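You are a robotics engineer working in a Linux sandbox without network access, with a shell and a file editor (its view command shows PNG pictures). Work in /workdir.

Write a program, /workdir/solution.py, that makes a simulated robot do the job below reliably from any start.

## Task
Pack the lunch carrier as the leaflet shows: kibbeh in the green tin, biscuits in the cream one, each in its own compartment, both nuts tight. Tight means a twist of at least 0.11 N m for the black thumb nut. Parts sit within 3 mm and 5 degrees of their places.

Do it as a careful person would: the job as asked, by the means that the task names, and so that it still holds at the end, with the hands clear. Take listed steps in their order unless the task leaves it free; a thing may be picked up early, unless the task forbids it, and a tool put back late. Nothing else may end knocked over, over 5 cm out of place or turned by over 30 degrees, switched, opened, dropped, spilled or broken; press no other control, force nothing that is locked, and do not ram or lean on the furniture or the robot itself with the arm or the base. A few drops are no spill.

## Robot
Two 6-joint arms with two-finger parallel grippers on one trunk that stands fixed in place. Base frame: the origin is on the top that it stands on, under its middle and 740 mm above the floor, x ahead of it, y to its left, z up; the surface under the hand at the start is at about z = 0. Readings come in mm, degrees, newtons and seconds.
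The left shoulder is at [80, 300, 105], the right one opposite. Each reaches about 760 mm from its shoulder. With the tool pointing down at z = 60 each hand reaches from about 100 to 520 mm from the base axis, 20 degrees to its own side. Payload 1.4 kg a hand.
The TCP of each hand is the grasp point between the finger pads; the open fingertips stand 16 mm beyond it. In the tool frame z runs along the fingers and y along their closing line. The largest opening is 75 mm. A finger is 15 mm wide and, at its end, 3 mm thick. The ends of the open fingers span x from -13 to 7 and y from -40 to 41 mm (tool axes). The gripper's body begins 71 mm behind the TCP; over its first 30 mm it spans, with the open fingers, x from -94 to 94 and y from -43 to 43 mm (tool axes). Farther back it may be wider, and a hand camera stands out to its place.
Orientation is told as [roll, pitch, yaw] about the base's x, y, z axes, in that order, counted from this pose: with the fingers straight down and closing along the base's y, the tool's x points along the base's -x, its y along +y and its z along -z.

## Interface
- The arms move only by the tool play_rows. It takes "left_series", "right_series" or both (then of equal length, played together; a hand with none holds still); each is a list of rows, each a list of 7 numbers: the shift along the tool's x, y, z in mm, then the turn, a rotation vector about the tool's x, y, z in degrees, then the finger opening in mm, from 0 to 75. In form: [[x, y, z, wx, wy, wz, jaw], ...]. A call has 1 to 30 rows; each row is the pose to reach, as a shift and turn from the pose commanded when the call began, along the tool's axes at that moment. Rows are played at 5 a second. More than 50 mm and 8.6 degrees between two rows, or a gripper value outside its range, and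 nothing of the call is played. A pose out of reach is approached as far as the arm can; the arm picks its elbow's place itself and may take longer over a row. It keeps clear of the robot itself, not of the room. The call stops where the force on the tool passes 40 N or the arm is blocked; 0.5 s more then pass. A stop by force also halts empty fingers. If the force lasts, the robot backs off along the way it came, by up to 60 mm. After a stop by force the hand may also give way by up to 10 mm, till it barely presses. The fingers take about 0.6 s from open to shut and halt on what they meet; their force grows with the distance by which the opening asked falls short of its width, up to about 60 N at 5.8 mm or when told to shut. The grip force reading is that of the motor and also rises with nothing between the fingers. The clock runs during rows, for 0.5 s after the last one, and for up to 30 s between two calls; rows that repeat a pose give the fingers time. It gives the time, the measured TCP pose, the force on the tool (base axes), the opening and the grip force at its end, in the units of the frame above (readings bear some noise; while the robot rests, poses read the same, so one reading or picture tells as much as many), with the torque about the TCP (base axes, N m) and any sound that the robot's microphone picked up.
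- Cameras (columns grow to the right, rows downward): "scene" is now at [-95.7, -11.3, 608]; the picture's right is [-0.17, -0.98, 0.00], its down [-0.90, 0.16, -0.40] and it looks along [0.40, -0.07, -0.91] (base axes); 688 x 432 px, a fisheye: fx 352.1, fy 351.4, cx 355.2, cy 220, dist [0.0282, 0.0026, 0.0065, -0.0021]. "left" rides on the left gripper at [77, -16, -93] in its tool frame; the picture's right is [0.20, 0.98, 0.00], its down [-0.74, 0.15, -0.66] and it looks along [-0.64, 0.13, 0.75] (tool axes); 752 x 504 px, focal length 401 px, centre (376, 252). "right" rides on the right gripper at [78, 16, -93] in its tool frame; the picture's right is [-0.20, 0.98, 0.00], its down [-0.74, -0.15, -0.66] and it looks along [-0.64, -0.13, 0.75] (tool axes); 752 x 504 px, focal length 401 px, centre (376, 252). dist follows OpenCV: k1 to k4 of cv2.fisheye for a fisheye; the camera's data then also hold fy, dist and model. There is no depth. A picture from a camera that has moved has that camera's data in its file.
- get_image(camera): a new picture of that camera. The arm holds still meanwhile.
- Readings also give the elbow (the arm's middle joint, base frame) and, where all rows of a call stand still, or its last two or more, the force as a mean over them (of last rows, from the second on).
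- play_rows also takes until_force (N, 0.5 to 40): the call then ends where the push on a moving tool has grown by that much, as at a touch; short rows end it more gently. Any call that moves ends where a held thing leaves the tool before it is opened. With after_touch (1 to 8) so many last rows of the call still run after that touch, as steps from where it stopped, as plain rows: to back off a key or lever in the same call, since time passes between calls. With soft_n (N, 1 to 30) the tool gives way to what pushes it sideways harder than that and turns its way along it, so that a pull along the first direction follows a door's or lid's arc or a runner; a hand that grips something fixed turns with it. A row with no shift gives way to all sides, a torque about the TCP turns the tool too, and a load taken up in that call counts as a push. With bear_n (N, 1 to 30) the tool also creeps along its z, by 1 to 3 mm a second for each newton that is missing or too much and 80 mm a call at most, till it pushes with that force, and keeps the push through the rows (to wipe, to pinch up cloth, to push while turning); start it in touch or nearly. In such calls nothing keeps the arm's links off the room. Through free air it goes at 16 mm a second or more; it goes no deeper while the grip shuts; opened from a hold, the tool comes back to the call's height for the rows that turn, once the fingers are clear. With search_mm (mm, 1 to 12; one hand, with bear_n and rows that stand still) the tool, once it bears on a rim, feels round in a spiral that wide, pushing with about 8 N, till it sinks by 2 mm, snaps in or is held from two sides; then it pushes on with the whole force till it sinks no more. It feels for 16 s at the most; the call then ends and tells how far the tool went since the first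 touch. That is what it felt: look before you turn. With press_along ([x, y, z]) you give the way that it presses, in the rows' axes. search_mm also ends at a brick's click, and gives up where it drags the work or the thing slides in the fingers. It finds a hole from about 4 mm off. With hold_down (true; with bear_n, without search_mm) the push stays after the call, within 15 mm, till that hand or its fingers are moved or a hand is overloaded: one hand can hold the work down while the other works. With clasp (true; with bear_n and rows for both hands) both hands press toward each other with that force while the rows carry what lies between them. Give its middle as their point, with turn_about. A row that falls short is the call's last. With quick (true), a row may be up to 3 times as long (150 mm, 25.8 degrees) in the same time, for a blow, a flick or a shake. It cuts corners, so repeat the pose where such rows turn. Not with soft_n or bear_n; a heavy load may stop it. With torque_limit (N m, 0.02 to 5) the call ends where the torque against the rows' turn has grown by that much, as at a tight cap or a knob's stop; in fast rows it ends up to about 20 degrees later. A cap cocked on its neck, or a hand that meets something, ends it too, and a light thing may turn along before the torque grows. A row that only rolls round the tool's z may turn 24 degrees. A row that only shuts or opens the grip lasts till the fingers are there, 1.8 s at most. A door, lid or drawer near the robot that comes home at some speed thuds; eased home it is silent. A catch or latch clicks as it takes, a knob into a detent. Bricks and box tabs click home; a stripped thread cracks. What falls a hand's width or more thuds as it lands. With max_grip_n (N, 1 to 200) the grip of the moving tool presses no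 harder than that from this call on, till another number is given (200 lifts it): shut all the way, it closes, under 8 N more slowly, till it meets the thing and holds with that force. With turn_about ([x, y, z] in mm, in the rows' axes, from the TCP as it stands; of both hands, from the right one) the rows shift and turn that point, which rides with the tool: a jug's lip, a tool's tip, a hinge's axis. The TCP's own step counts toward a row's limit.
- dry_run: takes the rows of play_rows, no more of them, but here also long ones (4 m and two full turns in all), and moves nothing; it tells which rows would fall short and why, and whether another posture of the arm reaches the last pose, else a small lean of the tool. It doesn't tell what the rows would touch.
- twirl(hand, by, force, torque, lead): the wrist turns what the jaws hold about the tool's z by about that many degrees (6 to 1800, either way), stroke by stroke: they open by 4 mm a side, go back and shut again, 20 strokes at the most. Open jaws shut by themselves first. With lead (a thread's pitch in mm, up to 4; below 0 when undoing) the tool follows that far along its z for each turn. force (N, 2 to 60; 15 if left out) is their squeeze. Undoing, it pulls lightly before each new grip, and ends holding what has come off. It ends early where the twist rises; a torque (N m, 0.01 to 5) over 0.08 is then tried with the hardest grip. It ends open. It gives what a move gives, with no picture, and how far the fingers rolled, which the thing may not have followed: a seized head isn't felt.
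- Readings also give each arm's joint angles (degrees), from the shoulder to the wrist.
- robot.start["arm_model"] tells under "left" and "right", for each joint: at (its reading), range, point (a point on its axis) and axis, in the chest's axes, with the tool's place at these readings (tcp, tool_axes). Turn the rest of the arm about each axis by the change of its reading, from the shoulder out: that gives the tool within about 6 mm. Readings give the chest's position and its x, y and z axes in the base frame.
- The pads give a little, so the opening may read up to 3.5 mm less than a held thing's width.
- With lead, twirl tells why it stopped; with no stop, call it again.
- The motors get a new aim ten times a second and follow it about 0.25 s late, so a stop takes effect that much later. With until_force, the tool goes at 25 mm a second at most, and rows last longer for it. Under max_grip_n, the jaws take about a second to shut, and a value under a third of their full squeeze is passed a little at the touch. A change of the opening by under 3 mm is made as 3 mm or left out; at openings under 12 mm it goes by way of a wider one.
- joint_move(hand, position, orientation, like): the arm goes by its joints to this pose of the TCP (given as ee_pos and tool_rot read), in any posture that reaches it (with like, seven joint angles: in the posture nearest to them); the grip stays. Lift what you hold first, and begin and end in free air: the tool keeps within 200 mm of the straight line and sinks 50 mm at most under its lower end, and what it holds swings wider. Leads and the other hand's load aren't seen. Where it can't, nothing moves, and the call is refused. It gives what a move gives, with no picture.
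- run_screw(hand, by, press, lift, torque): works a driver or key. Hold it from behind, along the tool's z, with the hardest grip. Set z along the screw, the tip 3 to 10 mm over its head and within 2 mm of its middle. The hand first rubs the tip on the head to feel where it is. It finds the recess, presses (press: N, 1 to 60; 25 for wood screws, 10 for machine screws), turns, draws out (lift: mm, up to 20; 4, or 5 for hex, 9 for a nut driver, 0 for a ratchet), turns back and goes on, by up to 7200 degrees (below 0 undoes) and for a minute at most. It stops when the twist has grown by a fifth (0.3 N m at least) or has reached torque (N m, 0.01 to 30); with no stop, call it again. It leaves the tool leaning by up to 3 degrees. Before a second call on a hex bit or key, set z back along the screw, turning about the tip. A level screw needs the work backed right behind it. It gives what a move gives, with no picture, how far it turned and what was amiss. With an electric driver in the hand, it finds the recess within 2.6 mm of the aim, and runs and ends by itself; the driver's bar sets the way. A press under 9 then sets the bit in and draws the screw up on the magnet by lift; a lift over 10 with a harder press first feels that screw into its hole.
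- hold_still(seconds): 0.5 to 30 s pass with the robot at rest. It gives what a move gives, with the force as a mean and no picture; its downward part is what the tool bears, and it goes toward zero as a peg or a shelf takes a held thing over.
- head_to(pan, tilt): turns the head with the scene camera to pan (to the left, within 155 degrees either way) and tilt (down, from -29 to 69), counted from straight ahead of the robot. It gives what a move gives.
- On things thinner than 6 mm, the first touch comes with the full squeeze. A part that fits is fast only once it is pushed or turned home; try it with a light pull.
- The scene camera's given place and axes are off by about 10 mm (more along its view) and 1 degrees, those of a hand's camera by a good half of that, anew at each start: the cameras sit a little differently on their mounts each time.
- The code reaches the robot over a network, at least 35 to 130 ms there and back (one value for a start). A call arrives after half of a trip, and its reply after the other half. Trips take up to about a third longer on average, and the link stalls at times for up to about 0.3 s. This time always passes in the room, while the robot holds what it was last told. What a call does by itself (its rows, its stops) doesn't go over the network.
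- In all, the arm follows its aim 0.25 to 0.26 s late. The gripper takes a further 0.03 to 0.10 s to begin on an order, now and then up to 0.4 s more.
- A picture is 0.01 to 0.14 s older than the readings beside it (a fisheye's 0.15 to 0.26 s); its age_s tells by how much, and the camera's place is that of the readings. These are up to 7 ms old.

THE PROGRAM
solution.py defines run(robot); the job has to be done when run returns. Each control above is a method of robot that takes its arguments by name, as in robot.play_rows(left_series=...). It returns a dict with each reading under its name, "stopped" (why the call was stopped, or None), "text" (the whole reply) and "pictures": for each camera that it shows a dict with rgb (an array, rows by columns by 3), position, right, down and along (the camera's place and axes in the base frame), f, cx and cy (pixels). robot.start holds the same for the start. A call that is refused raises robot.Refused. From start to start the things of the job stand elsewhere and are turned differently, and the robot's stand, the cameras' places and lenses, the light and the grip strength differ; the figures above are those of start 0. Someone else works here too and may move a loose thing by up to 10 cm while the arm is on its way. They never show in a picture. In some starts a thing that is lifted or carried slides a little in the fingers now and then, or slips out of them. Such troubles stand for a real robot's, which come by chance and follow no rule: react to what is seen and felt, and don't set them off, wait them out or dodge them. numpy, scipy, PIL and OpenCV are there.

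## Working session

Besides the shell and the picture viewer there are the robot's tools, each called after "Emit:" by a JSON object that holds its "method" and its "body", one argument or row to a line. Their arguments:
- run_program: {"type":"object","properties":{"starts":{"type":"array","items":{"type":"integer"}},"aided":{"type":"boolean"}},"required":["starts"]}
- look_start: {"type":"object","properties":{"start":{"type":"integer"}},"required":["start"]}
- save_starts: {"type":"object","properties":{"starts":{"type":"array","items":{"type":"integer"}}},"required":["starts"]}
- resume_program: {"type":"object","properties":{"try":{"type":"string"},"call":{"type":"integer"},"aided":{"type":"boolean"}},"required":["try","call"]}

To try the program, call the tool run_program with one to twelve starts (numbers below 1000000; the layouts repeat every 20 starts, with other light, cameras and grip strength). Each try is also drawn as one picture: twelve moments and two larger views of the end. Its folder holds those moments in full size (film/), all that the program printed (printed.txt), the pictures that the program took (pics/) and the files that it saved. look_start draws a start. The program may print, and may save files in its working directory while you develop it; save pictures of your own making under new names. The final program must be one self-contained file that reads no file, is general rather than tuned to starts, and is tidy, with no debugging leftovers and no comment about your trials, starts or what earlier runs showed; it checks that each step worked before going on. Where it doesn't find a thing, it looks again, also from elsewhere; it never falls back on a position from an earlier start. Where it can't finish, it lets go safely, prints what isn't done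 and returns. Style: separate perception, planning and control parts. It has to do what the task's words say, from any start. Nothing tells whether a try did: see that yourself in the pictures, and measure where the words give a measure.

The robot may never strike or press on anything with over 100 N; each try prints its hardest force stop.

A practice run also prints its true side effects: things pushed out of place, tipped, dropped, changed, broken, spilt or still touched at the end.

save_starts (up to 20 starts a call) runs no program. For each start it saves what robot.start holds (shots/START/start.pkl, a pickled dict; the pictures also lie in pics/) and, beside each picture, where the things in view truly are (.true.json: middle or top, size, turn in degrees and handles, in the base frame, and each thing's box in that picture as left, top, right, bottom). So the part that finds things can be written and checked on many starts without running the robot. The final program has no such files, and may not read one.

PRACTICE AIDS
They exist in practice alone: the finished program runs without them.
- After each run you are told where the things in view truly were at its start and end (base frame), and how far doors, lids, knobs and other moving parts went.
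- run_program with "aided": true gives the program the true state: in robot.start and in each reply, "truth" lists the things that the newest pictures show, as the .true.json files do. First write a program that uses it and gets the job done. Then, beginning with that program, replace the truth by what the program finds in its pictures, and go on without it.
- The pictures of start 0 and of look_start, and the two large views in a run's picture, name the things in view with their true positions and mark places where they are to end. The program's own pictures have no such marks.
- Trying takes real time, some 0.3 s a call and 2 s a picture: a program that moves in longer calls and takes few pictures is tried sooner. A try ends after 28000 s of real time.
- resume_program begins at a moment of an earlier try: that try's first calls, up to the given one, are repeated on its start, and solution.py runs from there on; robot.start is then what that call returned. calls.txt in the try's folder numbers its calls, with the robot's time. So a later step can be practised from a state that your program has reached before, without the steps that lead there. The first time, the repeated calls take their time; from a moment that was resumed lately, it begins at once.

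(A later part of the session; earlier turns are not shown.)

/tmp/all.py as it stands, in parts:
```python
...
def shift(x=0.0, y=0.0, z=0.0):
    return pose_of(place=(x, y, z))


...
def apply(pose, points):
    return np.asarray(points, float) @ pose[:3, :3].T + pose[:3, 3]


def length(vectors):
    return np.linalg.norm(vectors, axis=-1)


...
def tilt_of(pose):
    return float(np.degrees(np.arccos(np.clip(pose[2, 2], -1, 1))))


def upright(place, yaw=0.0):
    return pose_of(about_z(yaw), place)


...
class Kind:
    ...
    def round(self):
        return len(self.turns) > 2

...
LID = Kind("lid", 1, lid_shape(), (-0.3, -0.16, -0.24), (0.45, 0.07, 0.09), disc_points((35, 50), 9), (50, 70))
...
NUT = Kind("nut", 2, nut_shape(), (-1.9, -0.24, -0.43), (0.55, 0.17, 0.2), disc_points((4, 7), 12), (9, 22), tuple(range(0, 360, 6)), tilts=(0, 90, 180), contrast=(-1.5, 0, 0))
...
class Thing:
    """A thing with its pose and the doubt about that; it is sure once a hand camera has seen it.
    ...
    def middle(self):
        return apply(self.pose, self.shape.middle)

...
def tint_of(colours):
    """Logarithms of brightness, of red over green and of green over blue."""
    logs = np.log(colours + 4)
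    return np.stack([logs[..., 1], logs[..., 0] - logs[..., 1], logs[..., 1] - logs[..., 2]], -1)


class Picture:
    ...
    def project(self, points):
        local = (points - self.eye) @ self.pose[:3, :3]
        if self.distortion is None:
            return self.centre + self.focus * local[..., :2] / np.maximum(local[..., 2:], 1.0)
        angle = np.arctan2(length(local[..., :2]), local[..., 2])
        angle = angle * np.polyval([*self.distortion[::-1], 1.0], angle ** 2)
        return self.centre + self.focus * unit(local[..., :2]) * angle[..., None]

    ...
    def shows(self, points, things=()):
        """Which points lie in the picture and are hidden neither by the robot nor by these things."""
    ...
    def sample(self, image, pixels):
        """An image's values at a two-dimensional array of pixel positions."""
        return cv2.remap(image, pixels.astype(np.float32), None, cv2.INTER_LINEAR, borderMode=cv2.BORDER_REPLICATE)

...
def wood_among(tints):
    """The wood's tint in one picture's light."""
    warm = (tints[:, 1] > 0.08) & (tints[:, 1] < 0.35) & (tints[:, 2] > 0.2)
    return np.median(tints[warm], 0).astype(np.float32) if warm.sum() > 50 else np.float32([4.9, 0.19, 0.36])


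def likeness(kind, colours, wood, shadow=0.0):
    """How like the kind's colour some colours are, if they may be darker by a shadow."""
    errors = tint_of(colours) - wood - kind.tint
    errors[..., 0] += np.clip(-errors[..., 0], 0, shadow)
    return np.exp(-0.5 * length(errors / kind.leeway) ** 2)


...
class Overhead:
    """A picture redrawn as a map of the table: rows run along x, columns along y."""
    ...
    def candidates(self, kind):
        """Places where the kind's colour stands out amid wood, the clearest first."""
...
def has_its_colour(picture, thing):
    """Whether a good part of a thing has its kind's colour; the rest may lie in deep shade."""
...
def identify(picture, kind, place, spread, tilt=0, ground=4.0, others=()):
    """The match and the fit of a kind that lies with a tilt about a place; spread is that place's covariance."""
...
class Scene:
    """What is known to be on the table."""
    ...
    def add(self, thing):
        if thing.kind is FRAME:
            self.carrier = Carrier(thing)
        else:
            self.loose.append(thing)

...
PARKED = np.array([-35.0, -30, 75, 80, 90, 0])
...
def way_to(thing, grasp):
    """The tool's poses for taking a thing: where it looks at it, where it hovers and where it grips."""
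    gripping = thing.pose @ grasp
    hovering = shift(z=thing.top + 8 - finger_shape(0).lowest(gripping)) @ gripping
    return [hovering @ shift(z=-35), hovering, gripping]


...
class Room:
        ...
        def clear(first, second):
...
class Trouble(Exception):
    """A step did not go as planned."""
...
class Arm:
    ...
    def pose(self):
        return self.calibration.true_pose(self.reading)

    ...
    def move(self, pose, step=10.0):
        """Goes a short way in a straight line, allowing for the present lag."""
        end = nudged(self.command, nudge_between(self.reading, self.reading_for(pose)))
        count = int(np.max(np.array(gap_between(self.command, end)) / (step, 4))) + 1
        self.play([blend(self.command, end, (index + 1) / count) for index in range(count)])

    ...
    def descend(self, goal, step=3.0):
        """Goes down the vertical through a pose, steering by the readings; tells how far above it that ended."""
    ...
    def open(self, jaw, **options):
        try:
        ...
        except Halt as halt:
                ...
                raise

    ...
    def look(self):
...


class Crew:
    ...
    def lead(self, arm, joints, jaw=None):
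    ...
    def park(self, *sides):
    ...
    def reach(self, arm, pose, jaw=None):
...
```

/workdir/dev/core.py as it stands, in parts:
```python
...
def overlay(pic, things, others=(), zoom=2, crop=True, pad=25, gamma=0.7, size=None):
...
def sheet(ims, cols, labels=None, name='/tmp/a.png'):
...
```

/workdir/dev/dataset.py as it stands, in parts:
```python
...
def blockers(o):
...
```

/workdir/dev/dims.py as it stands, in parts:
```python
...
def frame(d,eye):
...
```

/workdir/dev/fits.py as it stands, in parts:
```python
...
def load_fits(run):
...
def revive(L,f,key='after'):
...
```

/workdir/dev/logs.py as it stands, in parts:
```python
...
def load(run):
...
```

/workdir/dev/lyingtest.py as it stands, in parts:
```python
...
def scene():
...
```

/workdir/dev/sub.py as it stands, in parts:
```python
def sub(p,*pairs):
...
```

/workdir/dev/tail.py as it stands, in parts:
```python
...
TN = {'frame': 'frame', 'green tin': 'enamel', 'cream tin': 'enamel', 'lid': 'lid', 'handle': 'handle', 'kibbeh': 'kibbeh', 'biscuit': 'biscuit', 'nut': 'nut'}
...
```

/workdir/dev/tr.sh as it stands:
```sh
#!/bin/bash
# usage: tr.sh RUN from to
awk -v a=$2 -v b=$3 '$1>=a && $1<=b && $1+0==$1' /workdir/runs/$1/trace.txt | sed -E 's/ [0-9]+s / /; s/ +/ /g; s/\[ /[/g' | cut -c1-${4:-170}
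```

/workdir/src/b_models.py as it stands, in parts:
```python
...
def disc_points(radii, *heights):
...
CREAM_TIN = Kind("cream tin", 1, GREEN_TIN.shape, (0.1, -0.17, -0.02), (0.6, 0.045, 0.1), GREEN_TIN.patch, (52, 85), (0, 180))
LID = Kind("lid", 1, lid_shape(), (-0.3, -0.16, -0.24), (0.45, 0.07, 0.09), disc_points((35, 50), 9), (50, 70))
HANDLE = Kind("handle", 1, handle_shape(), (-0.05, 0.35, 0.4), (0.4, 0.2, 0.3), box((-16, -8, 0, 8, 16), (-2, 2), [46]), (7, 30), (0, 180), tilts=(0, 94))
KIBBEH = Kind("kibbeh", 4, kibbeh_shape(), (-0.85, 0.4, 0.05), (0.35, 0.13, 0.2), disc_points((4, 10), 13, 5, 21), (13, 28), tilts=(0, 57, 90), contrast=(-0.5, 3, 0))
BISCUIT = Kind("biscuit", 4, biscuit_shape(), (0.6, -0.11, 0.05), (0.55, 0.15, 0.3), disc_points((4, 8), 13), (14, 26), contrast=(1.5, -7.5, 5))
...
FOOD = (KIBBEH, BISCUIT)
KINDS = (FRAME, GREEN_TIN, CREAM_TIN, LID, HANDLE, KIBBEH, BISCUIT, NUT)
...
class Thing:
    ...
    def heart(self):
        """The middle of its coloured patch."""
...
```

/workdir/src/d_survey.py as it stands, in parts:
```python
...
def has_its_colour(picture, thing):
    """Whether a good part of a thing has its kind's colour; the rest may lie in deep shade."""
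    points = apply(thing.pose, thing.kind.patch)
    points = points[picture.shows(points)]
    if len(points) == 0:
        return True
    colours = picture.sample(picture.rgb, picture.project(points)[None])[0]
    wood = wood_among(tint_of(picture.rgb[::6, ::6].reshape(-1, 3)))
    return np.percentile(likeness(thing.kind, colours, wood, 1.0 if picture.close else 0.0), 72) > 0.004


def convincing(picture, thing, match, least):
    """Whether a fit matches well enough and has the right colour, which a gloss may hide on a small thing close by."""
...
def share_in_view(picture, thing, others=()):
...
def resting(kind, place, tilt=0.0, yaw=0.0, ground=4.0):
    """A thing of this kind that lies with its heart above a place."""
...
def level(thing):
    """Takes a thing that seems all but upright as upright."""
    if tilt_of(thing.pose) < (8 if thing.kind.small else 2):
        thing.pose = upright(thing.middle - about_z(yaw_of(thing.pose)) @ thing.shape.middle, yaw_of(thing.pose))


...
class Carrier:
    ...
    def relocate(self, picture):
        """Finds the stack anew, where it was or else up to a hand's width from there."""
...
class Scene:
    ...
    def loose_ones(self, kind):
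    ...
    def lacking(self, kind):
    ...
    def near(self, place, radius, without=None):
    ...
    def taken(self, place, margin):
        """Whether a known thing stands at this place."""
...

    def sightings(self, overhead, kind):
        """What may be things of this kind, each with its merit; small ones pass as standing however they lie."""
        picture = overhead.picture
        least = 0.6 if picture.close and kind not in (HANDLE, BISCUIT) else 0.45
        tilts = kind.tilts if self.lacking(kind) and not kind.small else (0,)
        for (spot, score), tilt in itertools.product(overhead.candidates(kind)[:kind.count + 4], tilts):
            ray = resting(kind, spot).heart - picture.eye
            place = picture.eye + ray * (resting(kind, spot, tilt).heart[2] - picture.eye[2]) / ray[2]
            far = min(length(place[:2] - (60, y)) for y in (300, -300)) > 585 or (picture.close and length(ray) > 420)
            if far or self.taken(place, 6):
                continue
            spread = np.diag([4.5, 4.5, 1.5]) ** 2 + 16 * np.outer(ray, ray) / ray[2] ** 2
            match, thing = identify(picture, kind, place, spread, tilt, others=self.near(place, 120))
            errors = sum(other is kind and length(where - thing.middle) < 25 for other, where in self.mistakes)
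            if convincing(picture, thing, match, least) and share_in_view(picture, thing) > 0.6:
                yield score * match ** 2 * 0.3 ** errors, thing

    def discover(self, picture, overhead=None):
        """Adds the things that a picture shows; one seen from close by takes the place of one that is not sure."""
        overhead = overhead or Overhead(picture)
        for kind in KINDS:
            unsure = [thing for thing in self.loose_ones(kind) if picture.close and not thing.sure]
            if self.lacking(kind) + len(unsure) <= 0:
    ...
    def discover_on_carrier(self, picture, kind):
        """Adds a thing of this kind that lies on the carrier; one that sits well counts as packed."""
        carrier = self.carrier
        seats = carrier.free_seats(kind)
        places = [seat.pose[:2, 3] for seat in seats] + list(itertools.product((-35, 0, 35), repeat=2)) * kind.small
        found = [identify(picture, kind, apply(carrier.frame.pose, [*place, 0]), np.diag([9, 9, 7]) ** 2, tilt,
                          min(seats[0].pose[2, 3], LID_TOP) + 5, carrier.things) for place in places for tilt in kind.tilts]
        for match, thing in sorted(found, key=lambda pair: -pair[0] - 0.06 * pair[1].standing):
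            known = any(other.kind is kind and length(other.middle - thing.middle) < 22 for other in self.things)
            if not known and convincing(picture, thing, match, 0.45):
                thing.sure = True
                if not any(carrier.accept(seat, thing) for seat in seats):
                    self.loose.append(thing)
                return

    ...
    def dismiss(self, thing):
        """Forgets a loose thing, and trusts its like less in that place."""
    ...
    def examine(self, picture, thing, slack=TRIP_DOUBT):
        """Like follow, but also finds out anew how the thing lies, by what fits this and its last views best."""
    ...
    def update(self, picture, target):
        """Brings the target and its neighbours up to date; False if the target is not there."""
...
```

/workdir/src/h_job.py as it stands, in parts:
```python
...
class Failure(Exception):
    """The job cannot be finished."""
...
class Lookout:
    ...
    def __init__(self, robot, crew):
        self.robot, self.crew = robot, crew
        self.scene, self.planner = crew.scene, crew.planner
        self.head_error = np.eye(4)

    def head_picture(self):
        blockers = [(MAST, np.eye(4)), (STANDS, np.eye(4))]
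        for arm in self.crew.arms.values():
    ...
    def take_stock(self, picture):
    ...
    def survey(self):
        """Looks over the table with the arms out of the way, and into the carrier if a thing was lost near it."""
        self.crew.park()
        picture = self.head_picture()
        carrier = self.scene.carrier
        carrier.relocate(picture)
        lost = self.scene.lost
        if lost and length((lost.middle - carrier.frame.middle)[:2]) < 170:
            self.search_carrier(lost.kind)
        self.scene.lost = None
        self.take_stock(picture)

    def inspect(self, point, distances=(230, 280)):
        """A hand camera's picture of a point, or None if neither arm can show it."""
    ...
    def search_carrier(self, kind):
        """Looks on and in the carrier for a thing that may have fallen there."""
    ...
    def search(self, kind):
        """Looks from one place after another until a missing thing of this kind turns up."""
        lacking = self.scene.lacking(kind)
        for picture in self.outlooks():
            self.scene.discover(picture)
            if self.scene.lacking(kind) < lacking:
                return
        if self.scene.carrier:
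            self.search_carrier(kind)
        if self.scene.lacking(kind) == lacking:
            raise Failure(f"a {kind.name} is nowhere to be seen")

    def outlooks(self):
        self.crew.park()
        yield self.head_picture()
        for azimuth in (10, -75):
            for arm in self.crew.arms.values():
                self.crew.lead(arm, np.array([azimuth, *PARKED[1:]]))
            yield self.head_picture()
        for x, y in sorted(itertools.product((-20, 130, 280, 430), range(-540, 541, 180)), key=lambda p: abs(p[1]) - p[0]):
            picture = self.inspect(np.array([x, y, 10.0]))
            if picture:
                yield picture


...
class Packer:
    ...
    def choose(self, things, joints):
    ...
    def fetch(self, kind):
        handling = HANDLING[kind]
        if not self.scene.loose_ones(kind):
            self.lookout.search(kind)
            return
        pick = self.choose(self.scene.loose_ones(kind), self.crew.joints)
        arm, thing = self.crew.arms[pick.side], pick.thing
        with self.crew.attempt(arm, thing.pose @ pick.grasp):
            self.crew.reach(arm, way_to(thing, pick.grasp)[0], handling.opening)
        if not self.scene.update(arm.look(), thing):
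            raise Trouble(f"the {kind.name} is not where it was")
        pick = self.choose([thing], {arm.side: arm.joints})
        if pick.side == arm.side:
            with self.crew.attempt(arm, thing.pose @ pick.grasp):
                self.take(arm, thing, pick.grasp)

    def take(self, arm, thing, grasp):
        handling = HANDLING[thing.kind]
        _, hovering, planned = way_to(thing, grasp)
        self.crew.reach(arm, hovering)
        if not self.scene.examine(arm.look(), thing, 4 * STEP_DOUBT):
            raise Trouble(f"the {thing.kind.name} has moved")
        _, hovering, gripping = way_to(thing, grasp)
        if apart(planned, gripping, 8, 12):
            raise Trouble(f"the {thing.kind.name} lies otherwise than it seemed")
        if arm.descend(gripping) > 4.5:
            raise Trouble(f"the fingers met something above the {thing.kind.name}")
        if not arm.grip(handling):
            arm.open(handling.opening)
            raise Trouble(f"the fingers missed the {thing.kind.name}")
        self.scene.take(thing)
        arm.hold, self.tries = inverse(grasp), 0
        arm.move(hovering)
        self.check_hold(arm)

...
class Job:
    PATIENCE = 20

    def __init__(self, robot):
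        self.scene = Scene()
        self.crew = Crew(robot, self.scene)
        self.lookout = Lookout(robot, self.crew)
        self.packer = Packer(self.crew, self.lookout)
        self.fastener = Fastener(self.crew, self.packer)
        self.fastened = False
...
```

```bash
cd /workdir; cat dev/dataset.py dev/logs.py | head -120; dev/tq.sh 044_start78 0 60 260 | head -30; python - <<'E'
import sys; sys.argv=['x']
exec(open('/workdir/dev/fits.py').read())
for run in ('044_start78','044_start72'):
    L=logs.load(run); tr=L[0]['out']['truth']; tr=tr['things'] if isinstance(tr,dict) else tr
    for i in range(8):
        o=L[i].get('out',{})
        if o.get('pictures') and o.get('truth'):
            tr=o['truth']; tr=tr['things'] if isinstance(tr,dict) else tr
            last=tr
    print(run,[(x['name'][:10],x['centre'],x['tilt']) for x in last])
E
```

```text
exec(open('/workdir/dev/core.py').read())
def rd(o,s): a=o[s+'_tool_rot']; return pose_of(about_z(a[2])@about_y(a[1])@about_x(a[0])@TOOL_DOWN,o[s+'_ee_pos'])
def blockers(o):
    out=[(MAST,np.eye(4)),(STANDS,np.eye(4))]
    for s in SIDES:
        k=Kinematics(s); T=rd(o,s); out+=[(arm_shape(k,k.solve(T)),np.eye(4)),(HAND,T),(finger_shape(75),T)]
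    return out
TN={'frame':'frame','green tin':'enamel','cream tin':'enamel','lid':'lid','handle':'handle','kibbeh':'kibbeh','biscuit':'biscuit','nut':'nut'}
def truth_of(kind,tr,pic=None):
    ts=[t for t in tr if TN[kind.name] in t['name']]
    if 'tin' in kind.name:
        ts=sorted(ts,key=lambda t:t['centre'][0])
        if len(ts)==2: ts=[ts[kind.name!='green tin']]
        elif ts: ts=ts if (ts[0]['centre'][0]<330)==(kind.name=='green tin') else []
    return ts
def start_pics(ids):
    for s in ids:
        st=pickle.load(open(f'/workdir/shots/{s}/start.pkl','rb')); yield s,Picture(st['pictures']['scene'],None,blockers(st)),json.load(open(f'/workdir/shots/{s}/pics/000_scene.true.json'))['things']
import glob, pickle, re, numpy as np
from PIL import Image
def rundir(run):
    return sorted(glob.glob(f'/workdir/runs/{run}*'))[0]
def load(run):
    d=rundir(run); L=pickle.load(open(d+'/log.pkl','rb'))
    files=sorted(glob.glob(d+'/pics/*.png'), key=lambda f:int(re.match(r'\d+',f.split('/')[-1])[0]))
    by={k:[f for f in files if f.endswith(k+'.png')] for k in ('left','right','scene')}
    need={k:sum(k in (l.get('out',{}).get('pictures') or {}) for l in L) for k in by}
    for k in by: by[k]=by[k][len(by[k])-need[k]:]
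    for l in L:
        for k,p in (l.get('out',{}).get('pictures') or {}).items(): p['file']=by[k].pop(0)
    return L
def rgb(p): return np.array(Image.open(p['file']).convert('RGB'))
5 take_stock green tin err[9.4 13.4 -3.7] y-0.0 t1.3/0; cream tin err[14.2 10.1 -3.4] y-1.4 t6.0/7; handle err[-6.1 9.6 -5.5] y-0.9 t0.8/0; kibbeh err[-1.6 7.3 -4.5] t0.1/0; kibbeh err[-1.2 7.8 -4.8] t0.1/0; kibbeh err[-4.5 11.7 4.5] t0.1/0; kibbeh err[-1.3 8.
29 observe left 1 [0. -0. 0.1 0.2 0.3 0.3 0.7 -0.2 -0.6]
29 observe left 1 [0.1 0.1 0.1 0.8 0.8 0.1 2.8 -1. -0.7]
29 observe left 1 [0.1 0.2 0.1 0.7 0.8 -0.1 2.8 -0.8 -0.6]
29 observe left 1 [0.1 0.1 0.3 0.7 0.7 0.2 3.2 -0.7 -0.3]
29 observe left 1 [0.1 -0. 0. 1.1 0.7 0.6 3.8 -0.4 -1.9]
29 observe left 1 [0.1 0. 0.1 1.1 0.6 0.5 4.2 -0.3 -2.1]
29 observe left 1 [0.1 -0. 0.1 1.1 0.4 0.4 4. -0.1 -2. ]
29 observe left 1 [0.1 -0.1 0.1 1.1 0.4 0.4 3.9 -0.1 -2.1]
48 observe right 1 [-0. -0. 0. 0.1 -0.2 -0.1 0.5 -0.1 -0.4]
48 observe right 1 [0. 0. 0.1 0.2 -0.3 -1. 0.9 -0.2 -0.9]
48 observe right 2 [-0.1 0.5 -0. 0.3 -0.6 -1.3 0.7 -0.4 -0.4]
48 observe right 1 [-0.2 0.6 -0.1 0.4 -0.6 -1.5 0.6 0.1 0. ]
48 observe right 1 [-0.2 0.4 0.1 0.5 -0.8 -1.4 1.4 -0. -0.7]
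48 observe right 1 [-0.1 0.5 0. 0.4 -0.7 -1.2 1.2 -0.4 -0.4]
50 take_stock green tin err[-1.4 1.3 0. ] y0.2 t0.7/0; cream tin err[-0.4 2.3 0.7] y0.6 t7.2/7; handle err[-3.2 -0.5 -2. ] y0.3 t0.7/0; kibbeh err[0.9 -0.1 -4.3] t0.1/0; kibbeh err[1.1 -0.8 -4.6] t0.1/0; kibbeh err[-0.1 -0.7 -4.6] t0.2/0; kibbeh err[-5.2 -0.3 
50 advance green tin
50 choose left lean1 cost2.3 at[272.6 351.3 28. ]
53 fit73 examine m0.83 green tin err[-1.3 0.3 0.2] y-0.2 t0.8/0
53 choose left lean0 cost1.9 at[272.7 350.3 28.2]
56 fit94 examine m0.82 green tin err[-0.9 0.1 0.6] y-0.2 t0.6/0Traceback (most recent call last):
  File "<stdin>", line 10, in <module>
KeyError: 'tilt'
```

```bash
cd /workdir; cat > dev/lidtest.py <<'E'
import sys; sys.argv=['x']
exec(open('/workdir/dev/fits.py').read())
def truth(L,c):
    tr=L[c]['out']['truth']; return tr['things'] if isinstance(tr,dict) else tr
L,F,S=load_fits('044_start78')
print([(x['name'][:10],x['centre'],x.get('tilt')) for x in truth(L,50) if 'lid' in x['name']])
ims=[]
for call in (5,50):
    f=[f for f in F if f['call']==call][-1]; pic,_,_=revive(L,f); pic.blockers=blockers(L[call-1]['out'])
    o=Overhead(pic); print(call,o.candidates(LID)[:5])
    x=[x for x in truth(L,50) if 'lid' in x['name']][0]
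    for tilt in (0,9):
        m,t=identify(pic,LID,np.array(x['centre'],float),np.diag([6,6,3])**2,tilt); print(tilt,m,t.middle,tilt_of(t.pose),has_its_colour(pic,t))
        pts=apply(t.pose,LID.patch); col=pic.sample(pic.rgb,pic.project(pts)[None])[0]; print(np.percentile(tint_of(col)-o.wood,(10,50,90),axis=0).round(2).tolist())
        ims.append(overlay(pic,[t],size=(320,320)))
sheet(ims,4)
E
python dev/lidtest.py
```

```text
[('carrier li', [497.0, -251.0, 22.0], 9)]
5 [(array([338., 135.]), np.float32(0.22620936)), (array([ 458., -258.]), np.float32(0.14016588)), (array([-130., -351.]), np.float32(0.13223684)), (array([ 269., -273.]), np.float32(0.12925097)), (array([ 329., -174.]), np.float32(0.113147154))]
0 0.6613904904465925 [ 494.95 -245.75   15.38] 2.0507625868777457 True
[[-0.3, -0.11, -0.12], [-0.22, -0.09, -0.06], [0.09, -0.03, 0.01]]
9 0.6231774274318156 [ 492.93 -244.17   25.72] 9.4810239666072 True
[[-0.29, -0.11, -0.11], [-0.17, -0.07, -0.04], [0.07, 0.03, 0.04]]
50 [(array([338., 129.]), np.float32(0.22427608)), (array([ 464., -270.]), np.float32(0.13674714)), (array([ 278., -288.]), np.float32(0.13190316)), (array([ 335., -183.]), np.float32(0.11250247)), (array([-130., -372.]), np.float32(0.10190437))]
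0 0.7116029542826975 [ 500.9  -254.04   17.86] 2.412120869805336 True
[[-0.3, -0.11, -0.11], [-0.23, -0.08, -0.07], [0.1, -0.05, -0.01]]
9 0.7993246705392067 [ 491.67 -250.96   23.07] 9.913103843648102 True
[[-0.32, -0.1, -0.11], [-0.2, -0.09, -0.07], [0.09, -0.06, -0.03]]
```

View /tmp/a.png

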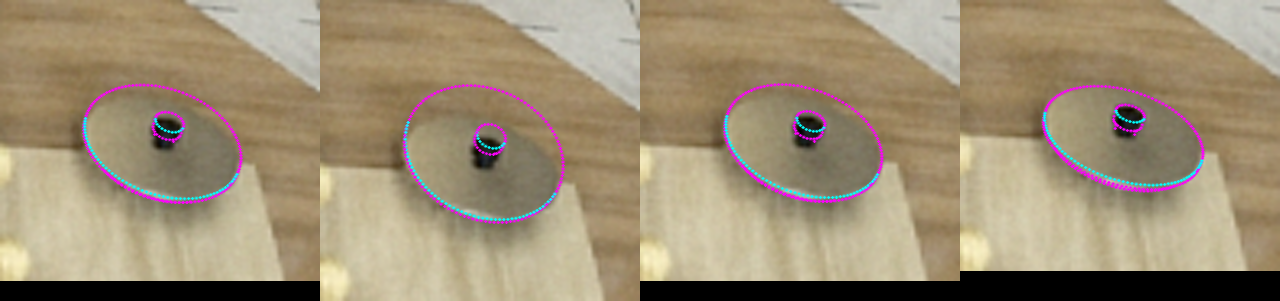

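```bash
cd /workdir; cat dev/headtest.py dev/idstats.py dev/core.py; ls shots | wc -l; ls runs | tail -60 | tr '\n' ' '
```

```text
exec(open('/workdir/dev/bias.py').read())
def head_pics(pattern='0(29|30)*'.replace('(29|30)','[23][09]')):
    for d in sorted(glob.glob('/workdir/runs/'+pattern)):
        if not os.path.exists(d+'/fits.pkl'): continue
        run=os.path.basename(d); L=logs.load(run)
        for i,l in enumerate(L):
            if l['call']=='get_image' and l['kw']['camera']=='scene' and truths(L,i):
                o=[m['out'] for m in L[:i+1] if 'left_ee_pos' in m.get('out',{})][-1]; p=l['out']['pictures']['scene']
                yield run,Picture(dict(p,rgb=logs.rgb(p)),None,blockers(o)),truths(L,i); break
POSES={}
for k in ('0','40','runs'): POSES.update(pickle.load(open(f'/workdir/dev/head_{k}.pkl','rb')))
def judge(name,pic,tr,kinds=KINDS):
    pic.pose=POSES[name][0]; sc=Scene(); sc.discover(pic); out=[]
    for k in kinds:
        ts=truth_of(k,tr); mine=[t for t in sc.things if t.kind is k]
        for t in mine:
            if not any(length((t.middle-x['centre'])[:2])<28 for x in ts): out.append(f'FALSE {k.name} {t.middle[:2].round()}')
        for x in ts:
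            t=resting(k,x['centre'],0,x['yaw'],x['foot_top_z'][0])
            if share_in_view(pic,t)>.9 and not any(length((m.middle-x['centre'])[:2])<28 for m in mine): out.append(f"miss {k.name} {x['centre'][:2]}")
    if out: print(name,'; '.join(out),flush=True)
if __name__=='__main__' and sys.argv[0].endswith('headtest.py'):
    if sys.argv[1]=='runs':
        for a in head_pics(*sys.argv[2:]): judge(*a)
    else:
        for a in start_pics(range(int(sys.argv[1]),int(sys.argv[2]))): judge(*a)
import sys; A=sys.argv[1:]; sys.argv=['x']
exec(open('/workdir/dev/dataset.py').read())
import glob,collections
KN={k.name:k for k in KINDS}; S=collections.defaultdict(list)
for d in sorted(sum((glob.glob(f'/workdir/runs/{a}*') for a in A),[])):
    L=pickle.load(open(d+'/log.pkl','rb')); F=pickle.load(open(d+'/fits.pkl','rb'))[0]; last=None
    for f in F:
        if f['who'] not in ('identify','examine') or f['tool'] is None: continue
        tr=L[f['call']]['out'].get('truth') or []; tr=tr['things'] if isinstance(tr,dict) else tr
        th=Thing(KN[f['kinds'][0]],f['after'][0]); m=float(f['match'][0])
        if f['evidence'][0]<=3 or m<.45 or not th.standing: continue
        c=[x for x in tr if TN[th.kind.name] in x['name'] and length(x['centre']-th.middle)<14]
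        other=[x for x in tr if TN[th.kind.name] not in x['name'] and length(x['centre']-th.middle)<14]
        if c and c[0]['tilt']>20 and c[0]['tilt']<170: continue
        S[th.kind.name,length(th.middle-f['pose'][:3,3])<330,'true' if c else 'other' if other else 'false'].append(m)
for k in sorted(S): print(k,len(S[k]),np.percentile(S[k],[0,5,25,50,75,95,100]).round(2))
import glob, sys, os
sys.path.insert(0,'/workdir/dev')
exec(compile(''.join(open(f).read() for f in sorted(glob.glob('/workdir/src/*.py'))),'/tmp/all.py','exec'))
open('/tmp/all.py','w').write(''.join(open(f).read() for f in sorted(glob.glob('/workdir/src/*.py'))))
import pickle, json, time, logs
from PIL import Image
np.set_printoptions(suppress=True, precision=2, linewidth=200)
def overlay(pic, things, others=(), zoom=2, crop=True, pad=25, gamma=0.7, size=None):
    o = Outline(pic, things, others); im = (255*(pic.rgb/255)**gamma).astype(np.uint8)
    lo = np.maximum(o.pixels.min(0)-pad, 0).astype(int) if crop and len(o.pixels) else np.zeros(2, int); hi = np.minimum(o.pixels.max(0)+pad, pic.size).astype(int) if crop and len(o.pixels) else pic.size
    if size: zoom = min(size[0]/(hi-lo)[0], size[1]/(hi-lo)[1])
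    im = cv2.resize(im[lo[1]:hi[1], lo[0]:hi[0]], None, fx=zoom, fy=zoom, interpolation=cv2.INTER_CUBIC)
    for p, out in zip((o.pixels-lo+.5)*zoom-.5, o.outer): cv2.circle(im, tuple((p*16).round().astype(int)), 14, (255,0,255) if out else (0,255,255), -1, cv2.LINE_AA, 4)
    return im[::-1, ::-1] if pic.distortion is None else im
def sheet(ims, cols, labels=None, name='/tmp/a.png'):
    w = max(i.shape[1] for i in ims); h = max(i.shape[0] for i in ims); S = np.zeros((h*((len(ims)+cols-1)//cols), w*cols, 3), np.uint8)
    for k, im in enumerate(ims):
        y, x = (k//cols)*h, (k%cols)*w; S[y:y+im.shape[0], x:x+im.shape[1]] = im
        if labels: cv2.putText(S, str(labels[k]), (x+3, y+13), 0, 0.45, (255,255,0), 1)
    Image.fromarray(S).save(name)
60
035_start19 035_start3 035_start4 035_start9 036_start21 036_start23 036_start24 036_start26 036_start27 036_start29 036_start30 036_start31 036_start35 036_start36 036_start37 036_start39 037_start41 037_start43 037_start44 037_start45 037_start47 037_start50 037_start51 037_start52 037_start56 037_start57 037_start58 037_start59 038_start47 039_start56 039_start58 040_start56 041_start56 042_start60 042_start62 042_start66 042_start67 042_start68 042_start69 042_start71 042_start73 042_start74 042_start75 042_start76 042_start77 043_start22 043_start27 043_start33 044_start61 044_start63 044_start64 044_start65 044_start70 044_start72 044_start78 044_start79 044_start80 044_start82 044_start87 044_start97 
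```

```bash
cd /workdir; python - <<'E'
import sys,glob,json,collections; sys.argv=['x']
exec(open('/workdir/dev/fits.py').read())
S=collections.defaultdict(list)
for d in sorted(glob.glob('shots/*'),key=lambda d:int(d.split('/')[1])):
    n=int(d.split('/')[1])
    for x in json.load(open(d+'/pics/000_scene.true.json'))['things']:
        if x.get('tilt',0)>2 and any(v in x['name'] for v in TN.values()): S[n%20].append(f"{n}{x['name'][:9]}:{x['tilt']}")
for k in sorted(S): print(k,S[k])
for d in sorted(glob.glob('runs/04[24]*')):
    L=pickle.load(open(d+'/log.pkl','rb'))
    for l in L[:60][::-1]:
        if l['call']=='get_image' and l['kw']['camera']=='scene':
            tr=l['out']['truth']; tr=tr['things'] if isinstance(tr,dict) else tr
            o=[f"{x['name'][:9]}:{x['tilt']}" for x in tr if x.get('tilt',0)>2 and any(v in x['name'] for v in TN.values())]
            if o: print(d[5:],o)
            break
E
```

```text
1 ['1kibbeh ba:19', '21kibbeh ba:19', '41kibbeh ba:19']
3 ['3kibbeh ba:26', '3carrier l:8', '23kibbeh ba:26', '23carrier l:8', '43kibbeh ba:26', '43carrier l:8']
4 ['4kibbeh ba:25', '4carrier l:7', '24kibbeh ba:25', '24carrier l:7', '44kibbeh ba:25', '44carrier l:7']
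5 ['5enamel ti:7', '25enamel ti:7', '45enamel ti:7']
9 ['9kibbeh ba:91', '29kibbeh ba:91', '49kibbeh ba:91']
10 ['10black thu:180', '30black thu:180', '50black thu:180']
12 ['12kibbeh ba:22', '32kibbeh ba:22', '52kibbeh ba:22']
15 ['15kibbeh ba:123', '35kibbeh ba:123', '55kibbeh ba:123']
17 ['17kibbeh ba:91', '37kibbeh ba:91', '57kibbeh ba:91']
18 ['18enamel ti:7', '18carrier l:9', '38enamel ti:7', '38carrier l:9', '58enamel ti:7', '58carrier l:9']
19 ['19kibbeh ba:91', '39kibbeh ba:91', '59kibbeh ba:91']
042_start69 ['kibbeh ba:91']
042_start75 ['kibbeh ba:123']
042_start77 ['kibbeh ba:91']
044_start61 ['kibbeh ba:19']
044_start63 ['kibbeh ba:26', 'carrier l:8']
044_start64 ['kibbeh ba:25', 'carrier l:7']
044_start65 ['enamel ti:7']
044_start70 ['black thu:180']
044_start72 ['kibbeh ba:22']
044_start78 ['enamel ti:7', 'carrier l:9']
044_start79 ['kibbeh ba:91', 'black thu:4']
044_start97 ['kibbeh ba:91']
```

```bash
cd /workdir; cat > dev/knobtest.py <<'E'
import sys; A=sys.argv[1:]; sys.argv=['x']
exec(open('/workdir/dev/fits.py').read())
import collections
def score(pic,pose,patch,kind):
    pts=apply(pose,patch); pts=pts[pic.shows(pts)]
    if len(pts)==0: return 1.
    col=pic.sample(pic.rgb,pic.project(pts)[None])[0]; wood=wood_among(tint_of(pic.rgb[::6,::6].reshape(-1,3)))
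    return np.percentile(likeness(kind,col,wood,1.0 if pic.close else 0.),72), np.percentile((tint_of(col)-wood)[:,0],28)
S=collections.defaultdict(list)
for d in sorted(sum((glob.glob(f'/workdir/runs/{a}*') for a in A),[])):
    run=os.path.basename(d); L,F,_=load_fits(run); seen=set()
    for f in F:
        if f['kinds'][0]!='lid' or f['match'][0]<.45 or f['who'] not in ('identify','examine','follow') or f['evidence'][0]<=3: continue
        tr=L[f['call']]['out'].get('truth') or []; tr=tr['things'] if isinstance(tr,dict) else tr
        th=Thing(LID,f['after'][0]); hand=f['tool'] is not None
        true=any('lid' in x['name'] and length((x['centre']-th.middle)[:2])<(12 if hand else 25) for x in tr)
        if (f['call'],true) in seen or sum(k[1]==true for k in seen)>6: continue
        seen.add((f['call'],true)); pic,_,_=revive(L,f)
        k=score(pic,th.pose@shift(z=10),NUT.patch,NUT); o=score(pic,th.pose,LID.patch,LID)
        if k==1.: continue
        S[hand,true].append((k[0],k[1],o[0],f['match'][0]))
        if true and k[0]<.004 or not true and k[0]>.004: print(run,f['call'],f['who'],hand,true,np.round(k,3),round(float(f['match'][0]),2))
np.set_printoptions(precision=3)
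for k in sorted(S): print(k,len(S[k]),'\n',np.percentile(S[k],[0,5,25,50,75,95,100],axis=0).T)
E
python dev/knobtest.py 037 042 044
```

```text
037_start43 5 identify False False [ 0.79 -2.57] 0.73
037_start44 511 identify True False [ 0.14 -0.83] 0.48
037_start44 733 identify True False [ 0.62 -1.82] 0.46
037_start47 949 identify True False [ 0.08 -2.  ] 0.51
037_start50 471 identify True False [ 0.27 -1.81] 0.52
037_start51 5 identify False False [ 0.02 -0.45] 0.49
037_start51 641 identify True False [ 0.31 -1.36] 0.48
037_start51 790 identify True False [ 0.01 -0.3 ] 0.47
037_start52 514 identify True False [ 0.08 -0.71] 0.46
037_start52 889 identify True False [ 0.15 -1.85] 0.48
037_start57 503 identify True False [ 0.01 -2.14] 0.47
037_start59 5 identify False False [ 0.69 -2.41] 0.78
042_start60 5 identify False False [ 0.54 -2.6 ] 0.66
042_start62 862 identify True False [ 0.33 -2.83] 0.46
042_start62 948 identify True False [ 0.01 -0.17] 0.53
042_start68 5 identify False False [ 0.85 -2.33] 0.83
042_start74 617 identify True False [ 0.45 -2.82] 0.54
042_start75 5 identify False False [ 0.88 -1.9 ] 0.78
042_start75 334 identify True False [ 0.08 -0.72] 0.6
042_start77 334 identify True False [ 0.01 -1.02] 0.57
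042_start77 530 identify True False [ 0.17 -1.18] 0.52
044_start70 140 identify True False [ 0.13 -2.62] 0.45
044_start72 346 identify True False [ 0.59 -2.8 ] 0.5
044_start72 454 identify True False [ 0.39 -2.95] 0.48
044_start72 562 identify True False [ 0.7  -2.79] 0.49
044_start78 521 identify True False [ 0.87 -2.69] 0.56
044_start78 764 identify True True [ 0.   -0.39] 0.49
044_start79 339 identify True False [ 0.87 -2.84] 0.48
044_start87 5 identify False False [ 0.49 -2.54] 0.86
044_start97 530 identify True False [ 0.8  -3.15] 0.6
(False, False) 11 
 [[ 0.     0.     0.002  0.487  0.743  0.864  0.876]
 [-2.595 -2.582 -2.476 -1.904 -0.215  0.355  0.372]
 [ 0.113  0.118  0.228  0.64   0.861  0.952  0.959]
 [ 0.451  0.451  0.464  0.656  0.781  0.844  0.859]]
(False, True) 34 
 [[ 0.004  0.278  0.657  0.723  0.865  0.928  0.984]
 [-2.628 -2.551 -2.382 -2.32  -2.065 -1.349 -0.434]
 [ 0.176  0.26   0.687  0.766  0.945  0.972  0.979]
 [ 0.485  0.589  0.754  0.794  0.814  0.855  0.89 ]]
(True, False) 46 
 [[ 0.     0.     0.     0.003  0.163  0.779  0.87 ]
 [-3.145 -2.835 -1.846 -0.557 -0.08   0.413  0.775]
 [ 0.016  0.055  0.104  0.201  0.286  0.637  0.703]
 [ 0.453  0.455  0.479  0.498  0.554  0.672  0.911]]
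(True, True) 91 
 [[ 0.002  0.091  0.381  0.694  0.838  0.951  0.983]
 [-2.637 -2.452 -1.926 -1.612 -1.382 -1.06  -0.385]
 [ 0.064  0.122  0.334  0.512  0.681  0.877  0.936]
 [ 0.494  0.694  0.89   0.909  0.922  0.935  0.938]]
```

```bash
cd /workdir; cp -r src /tmp/src_044; python - <<'E'
exec(open('dev/sub.py').read())
sub('src/b_models.py',
'disc_points((35, 50), 9), (50, 70))','disc_points((35, 50), 9), (50, 70), tilts=(0, 9))',
'tilts=(0, 57, 90)','tilts=(0, 22, 57, 90)')
sub('src/d_survey.py',
'''    """Whether a good part of a thing has its kind's colour; the rest may lie in deep shade."""
''','''    """Whether a good part of a thing has its kind's colour; the rest may lie in deep shade.

    The lid mirrors its surroundings, so it is told by its knob, which looks like a nut.
    """
    if thing.kind is LID:
        thing = Thing(NUT, thing.pose @ shift(z=10))
''',
'''    """Takes a thing that seems all but upright as upright."""
    if tilt_of(thing.pose) < (8 if thing.kind.small else 2):''','''    """Takes a thing that seems all but upright as upright, and a small one too that only leans on a board's edge."""
    if tilt_of(thing.pose) < (30 if thing.kind.small else 2):''',
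'''    def sightings(self, overhead, kind):
        """What may be things of this kind, each with its merit; small ones pass as standing however they lie."""
        picture = overhead.picture
        least = 0.6 if picture.close and kind not in (HANDLE, BISCUIT) else 0.45
        tilts = kind.tilts if self.lacking(kind) and not kind.small else (0,)
        for (spot, score), tilt in itertools.product(overhead.candidates(kind)[:kind.count + 4], tilts):
            ray = resting(kind, spot).heart - picture.eye
            place = picture.eye + ray * (resting(kind, spot, tilt).heart[2] - picture.eye[2]) / ray[2]
            far = min(length(place[:2] - (60, y)) for y in (300, -300)) > 585 or (picture.close and length(ray) > 420)
            if far or self.taken(place, 6):
                continue
            spread = np.diag([4.5, 4.5, 1.5]) ** 2 + 16 * np.outer(ray, ray) / ray[2] ** 2
            match, thing = identify(picture, kind, place, spread, tilt, others=self.near(place, 120))
            errors = sum(other is kind and length(where - thing.middle) < 25 for other, where in self.mistakes)
            if convincing(picture, thing, match, least) and share_in_view(picture, thing) > 0.6:
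                yield score * match ** 2 * 0.3 ** errors, thing

    def discover(self, picture, overhead=None):
        """Adds the things that a picture shows; one seen from close by takes the place of one that is not sure."""
        overhead = overhead or Overhead(picture)
        for kind in KINDS:
''','''    def leads(self, overhead, kind):
        """Vacant places within reach where the colour of a kind, or of the lid's knob, stands out; each with its score."""
        eye = overhead.picture.eye
        for cue in (LID, NUT) if kind is LID else (kind,):
            for spot, score in overhead.candidates(cue)[:cue.count + 4]:
                ray = resting(cue, spot).heart - eye
                place = eye + ray * (resting(cue, spot).heart[2] + 12 * (cue is not kind) - eye[2]) / ray[2]
                if min(length(place[:2] - (60, y)) for y in (300, -300)) < 585 and not self.taken(place, 6):
                    yield place, score

    def errors(self, thing):
        """How often its like was wrongly thought to be where this thing is."""
        return sum(kind is thing.kind and length(where - thing.middle) < 25 for kind, where in self.mistakes)

    def sightings(self, overhead, kind):
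        """What may be things of this kind, each with its merit; small ones pass as standing however they lie."""
        picture = overhead.picture
        least = 0.6 if picture.close and kind not in (HANDLE, BISCUIT) else 0.45
        tilts = kind.tilts if self.lacking(kind) and not kind.small else (0,)
        for (place, score), tilt in itertools.product(self.leads(overhead, kind), tilts):
            ray = place - picture.eye
            if picture.close and length(ray) > 420:
                continue
            place = place + ray * (resting(kind, place, tilt).heart - resting(kind, place).heart)[2] / ray[2]
            spread = np.diag([4.5, 4.5, 1.5]) ** 2 + 16 * np.outer(ray, ray) / ray[2] ** 2
            others = self.near(place, 120)
            match, thing = identify(picture, kind, place, spread, tilt, others=others)
            if (convincing(picture, thing, match, least) and share_in_view(picture, thing) > 0.6
                    and share_in_view(picture, thing, others) > 0.4):
                yield score * match ** 2 * (1 if picture.close and match > 0.8 else 0.3 ** self.errors(thing)), thing

    def discover(self, picture, overhead=None, kinds=KINDS):
        """Adds the things that a picture shows; one seen from close by takes the place of one that is not sure."""
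        overhead = overhead or Overhead(picture)
        for kind in kinds:
''',
'''            if not known and convincing(picture, thing, match, 0.45):
''','''            if not known and convincing(picture, thing, match * 0.75 ** self.errors(thing), 0.45 if kind in FOOD else 0.55):
''')
sub('src/h_job.py',
'''        self.head_error = np.eye(4)

''','''        self.head_error = np.eye(4)
        self.vain_searches = collections.Counter()

''',
'''        """Looks over the table with the arms out of the way, and into the carrier if a thing was lost near it."""
        self.crew.park()
        picture = self.head_picture()
        carrier = self.scene.carrier
        carrier.relocate(picture)
        lost = self.scene.lost
        if lost and length((lost.middle - carrier.frame.middle)[:2]) < 170:
            self.search_carrier(lost.kind)
        self.scene.lost = None
        self.take_stock(picture)
''','''        """Looks over the table with the arms out of the way; a thing that was lost near the carrier may also be in it."""
        self.crew.park()
        picture = self.head_picture()
        carrier, lost, known = self.scene.carrier, self.scene.lost, list(self.scene.loose)
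        carrier.relocate(picture)
        self.take_stock(picture)
        if lost and length((lost.middle - carrier.frame.middle)[:2]) < 170:
            for thing in self.scene.loose_ones(lost.kind):
                if thing not in known:
                    self.confirm(thing)
            if self.scene.lacking(lost.kind):
                self.search_carrier(lost.kind)
        self.scene.lost = None

    def confirm(self, thing):
        """Looks at a thing from close by, and forgets it if it is not there."""
        picture = self.inspect(thing.middle)
        if picture and not self.scene.examine(picture, thing):
            self.scene.dismiss(thing)
''',
'''        for picture in self.outlooks():
            self.scene.discover(picture)
            if self.scene.lacking(kind) < lacking:
                return
        if self.scene.carrier:
            self.search_carrier(kind)
        if self.scene.lacking(kind) == lacking:
            raise Failure(f"a {kind.name} is nowhere to be seen")

    def outlooks(self):
        self.crew.park()
        yield self.head_picture()
        for azimuth in (10, -75):
            for arm in self.crew.arms.values():
                self.crew.lead(arm, np.array([azimuth, *PARKED[1:]]))
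            yield self.head_picture()
        for x, y in sorted(itertools.product((-20, 130, 280, 430), range(-540, 541, 180)), key=lambda p: abs(p[1]) - p[0]):
            picture = self.inspect(np.array([x, y, 10.0]))
            if picture:
                yield picture
''','''        for picture in self.outlooks(kind):
            self.scene.discover(picture, kinds=(kind,) if self.scene.carrier else KINDS)
            if self.scene.lacking(kind) < lacking:
                return
        if self.scene.carrier:
            self.search_carrier(kind)
        if self.scene.lacking(kind) == lacking:
            self.scene.mistakes.clear()
            self.vain_searches[kind] += 1
            raise (Trouble if self.vain_searches[kind] < 3 else Failure)(f"a {kind.name} is nowhere to be seen")

    def outlooks(self, kind):
        """Pictures from the head, with the arms here and there, then from the hands: of likely places first, then of all."""
        self.crew.park()
        yield self.head_picture()
        for azimuth in (10, -75):
            for arm in self.crew.arms.values():
                self.crew.lead(arm, np.array([azimuth, *PARKED[1:]]))
            yield self.head_picture()
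        likely = ([place for other, place in self.scene.mistakes[::-1] if other is kind][:2]
                  + [place for place, _ in self.scene.leads(self.scene.overhead, kind)][:4])
        grid = sorted(itertools.product((-20, 130, 280, 430), range(-540, 541, 180), [10.0]), key=lambda p: abs(p[1]) - p[0])
        for place in likely + grid:
            picture = self.inspect(np.array(place))
            if picture:
                yield picture
''',
'''            self.crew.reach(arm, way_to(thing, pick.grasp)[0], handling.opening)
        if not self.scene.update(arm.look(), thing):
            raise Trouble(f"the {kind.name} is not where it was")
        pick = self.choose([thing], {arm.side: arm.joints})
        if pick.side''','''            self.crew.reach(arm, way_to(thing, pick.grasp)[0], handling.opening)
            if not self.scene.update(arm.look(), thing):
                raise Trouble(f"the {kind.name} is not where it was")
            pick = self.choose([thing], {arm.side: arm.joints})
        if pick.side''',
'''        if arm.descend(gripping) > 4.5:''','''        if arm.descend(gripping) > (8 if thing.kind.small else 4.5):''',
'''            arm.open(handling.opening)
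            raise Trouble(f"the fingers missed the {thing.kind.name}")''','''            arm.open(handling.opening)
            self.scene.dismiss(thing)
            raise Trouble(f"the fingers missed the {thing.kind.name}")''',
'PATIENCE = 20','PATIENCE = 30')
E
./mk.sh; python dev/names.py; cat dev/sub.py
```

```text
undefined self in top
unused restore
def sub(p,*pairs):
    p='/workdir/'+p; s=open(p).read()
    for a,b in zip(pairs[::2],pairs[1::2]):
        assert s.count(a)==1,(p,s.count(a),a)
        s=s.replace(a,b)
    open(p,'w').write(s)
```

```bash
cd /workdir; python - <<'E'
exec(open('dev/sub.py').read())
sub('src/h_job.py','''            arm.open(handling.opening)
            self.scene.dismiss(thing)''','''            arm.open(handling.opening)
            arm.move(hovering)
            self.scene.dismiss(thing)''')
E
(python dev/examtest.py 044_start72 044_start61 044_start63 044_start79 042_start75 > /tmp/e1.txt 2>&1 &  python dev/examtest.py 044_start64 044_start78 044_start70 044_start97 042_start69 > /tmp/e2.txt 2>&1; wait); cat /tmp/e1.txt /tmp/e2.txt
cat > dev/lidtest.py <<'E'
import sys; sys.argv=['x']
exec(open('/workdir/dev/fits.py').read())
def truth(L,c):
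    tr=L[c]['out']['truth']; return tr['things'] if isinstance(tr,dict) else tr
L,F,S=load_fits('044_start78')
for call in (5,50,764):
    f=[f for f in F if f['call']==call][-1]; pic,_,_=revive(L,f)
    if not pic.close: pic.blockers=blockers(L[call-1]['out'])
    sc=Scene(); t0=time.time(); sc.discover(pic,kinds=KINDS if call<100 else (LID,)); print(call,[(t.kind.name,t.middle.round(),round(tilt_of(t.pose))) for t in sc.things if t.kind in (LID,NUT)],time.time()-t0)
    if call==764:
        for t in sc.loose: print(sc.examine(pic,t),t.middle,tilt_of(t.pose))
E
python dev/lidtest.py
```

```text
044_start72 293kib:Y e2 t0/22 | 298kib:Y e3 t0/22 | 625kib:Y e10 t0/0 | 844kib:Y e19 t0/0 | 848kib:Y e33 t0/0 | 851kib:Y e49 t91/0 | 857kib:N e35 t91/0 | 1076kib:Y e42 t90/0
044_start61 56gre:Y e4 t0/0 y1 | 96gre:Y e6 t3/4 y1 | 99gre:Y e6 t3/4 y1 | 334kib:Y e2 t0/19 | 339kib:Y e6 t0/19 | 342kib:Y e5 t0/19 | 348kib:Y e13 t0/19 | 351kib:Y e14 t0/19 | 876han:Y e3 t0/0 y1 | 879han:Y e3 t0/0 y1 | 913han:Y e10 t2/0 y1 | 916han:Y e12 t2/0 y1 | 970nut:Y e3 t0/0 | 973nut:Y e3 t0/0 | 1035nut:Y e5 t0/0 | 1038nut:Y e5 t0/0
044_start63 104gre:Y e3 t0/0 y-0 | 329kib:Y e2 t0/26 | 332kib:Y e2 t0/26 | 338kib:Y e5 t0/26 | 341kib:Y e4 t0/26 | 347kib:Y e4 t0/26 | 350kib:Y e5 t0/26 | 387kib:Y e5 t91/91 | 392kib:Y e1 t91/91 | 395kib:Y e1 t91/91 | 490cre:Y e3 t0/0 y-0 | 953han:Y e4 t0/0 y-0 | 956han:Y e4 t0/0 y-0 | 1011nut:Y e3 t0/0 | 1014nut:Y e3 t0/0 | 1054nut:Y e4 t0/0 | 1057nut:Y e3 t0/0
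044_start79 191kib:Y e4 t88/91 | 300kib:Y e2 t90/91 | 303kib:Y e2 t90/91 | 339kib:Y e3 t0/180 | 342kib:Y e3 t0/180 | 800han:Y e4 t0/0 y0 | 803han:Y e7 t4/0 y0 | 945nut:Y e4 t0/4 | 948nut:Y e3 t0/4 | 1006nut:Y e2 t0/0 | 1009nut:Y e1 t0/0
042_start75 59gre:Y e3 t0/0 y-0 | 189kib:Y e6 t58/123 | 192kib:Y e4 t59/123 | 334kib:Y e3 t0/180 | 337kib:Y e4 t0/180 | 797han:Y e3 t0/0 y-0 | 800han:Y e3 t0/0 y-0 | 858nut:Y e2 t0/0 | 861nut:Y e1 t0/0 | 903nut:Y e9 t0/0 | 906nut:Y e8 t0/0
044_start64 190kib:Y e2 t0/25 | 193kib:Y e2 t0/25 | 301kib:Y e2 t0/25 | 304kib:Y e2 t0/25 | 310kib:Y e2 t0/25 | 313kib:Y e1 t0/25 | 319kib:Y e2 t0/25 | 323kib:Y e1 t0/25 | 326kib:Y e1 t0/25 | 889nut:Y e4 t0/0 | 892nut:Y e4 t0/0 | 1061nut:Y e4 t0/0 | 1064nut:Y e3 t0/0
044_start78 836lid:N e412 t1/9 | 839lid:N e410 t0/9 | 855lid:N e408 t0/9 | 858lid:Y e411 t0/9 | 874lid:N e411 t0/9 | 877lid:N e409 t0/9 | 893lid:N e409 t0/9 | 896lid:N e413 t2/9 | 913lid:N e413 t0/9 | 916lid:N e408 t2/9 | 931lid:N e412 t0/9 | 934lid:N e411 t0/9 | 951lid:N e411 t0/9 | 954lid:N e412 t0/9 | 970lid:N e413 t0/9 | 1081lid:N e414 t1/9 | 1084lid:N e413 t0/9 | 1101lid:N e415 t0/9
044_start70 759han:Y e11 t0/0 y0 | 812nut:N e80 t0/180 | 818nut:Y e3 t0/0 | 821nut:Y e4 t0/0 | 859nut:Y e6 t0/180 | 862nut:Y e6 t0/180 | 877nut:Y e5 t0/180 | 880nut:Y e6 t0/180 | 892nut:Y e7 t0/180 | 895nut:Y e7 t0/180 | 908nut:Y e6 t0/180 | 911nut:Y e8 t0/180 | 925nut:Y e2 t178/180 | 928nut:Y e6 t0/180 | 964nut:Y e3 t90/90 | 967nut:Y e3 t90/90 | 1001nut:Y e3 t0/0 | 1004nut:Y e2 t0/0
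044_start97 181kib:Y e4 t89/91 | 184kib:Y e5 t89/91 | 295kib:Y e3 t91/91 | 299kib:Y e2 t90/91 | 333kib:Y e3 t0/180 | 336kib:Y e2 t0/180 | 342kib:Y e3 t0/180 | 345kib:Y e2 t0/180 | 942nut:Y e3 t0/0 | 945nut:Y e4 t0/0 | 983nut:Y e4 t0/0 | 990nut:Y e4 t0/0 | 997nut:Y e3 t0/0 | 1004nut:Y e3 t0/0 | 1007nut:Y e2 t0/0 | 1014nut:Y e3 t0/0 | 1021nut:Y e7 t0/0 | 1025nut:Y e5 t0/0
042_start69 63gre:Y e3 t0/0 y-0 | 139kib:Y e6 t91/91 | 142kib:Y e6 t89/91 | 351kib:Y e3 t90/91 | 354kib:Y e1 t91/91 | 390kib:Y e6 t0/180 | 393kib:Y e6 t0/180 | 398kib:Y e6 t0/180 | 401kib:Y e6 t0/180 | 449cre:Y e5 t0/0 y0 | 452cre:N e89 t0/0 y0 | 457cre:N e89 t0/0 y0 | 462cre:Y e5 t0/0 y0 | 465cre:Y e5 t0/0 y0 | 885lid:Y e4 t0/0 | 888lid:Y e4 t0/0 | 931han:Y e7 t0/0 y-0 | 996nut:Y e7 t0/0
5 [('lid', array([ 483., -242.,   23.]), 10), ('nut', array([ 191., -229.,   13.]), 0), ('nut', array([ 258., -202.,   13.]), 0)] 6.784884929656982
50 [('lid', array([ 492., -251.,   23.]), 10), ('nut', array([ 195., -243.,   13.]), 0), ('nut', array([ 263., -214.,   13.]), 0)] 6.335314989089966
764 [('lid', array([ 496., -250.,   16.]), 10)] 3.245929718017578
True [ 496.02 -249.85   15.51] 9.664734489140162
```

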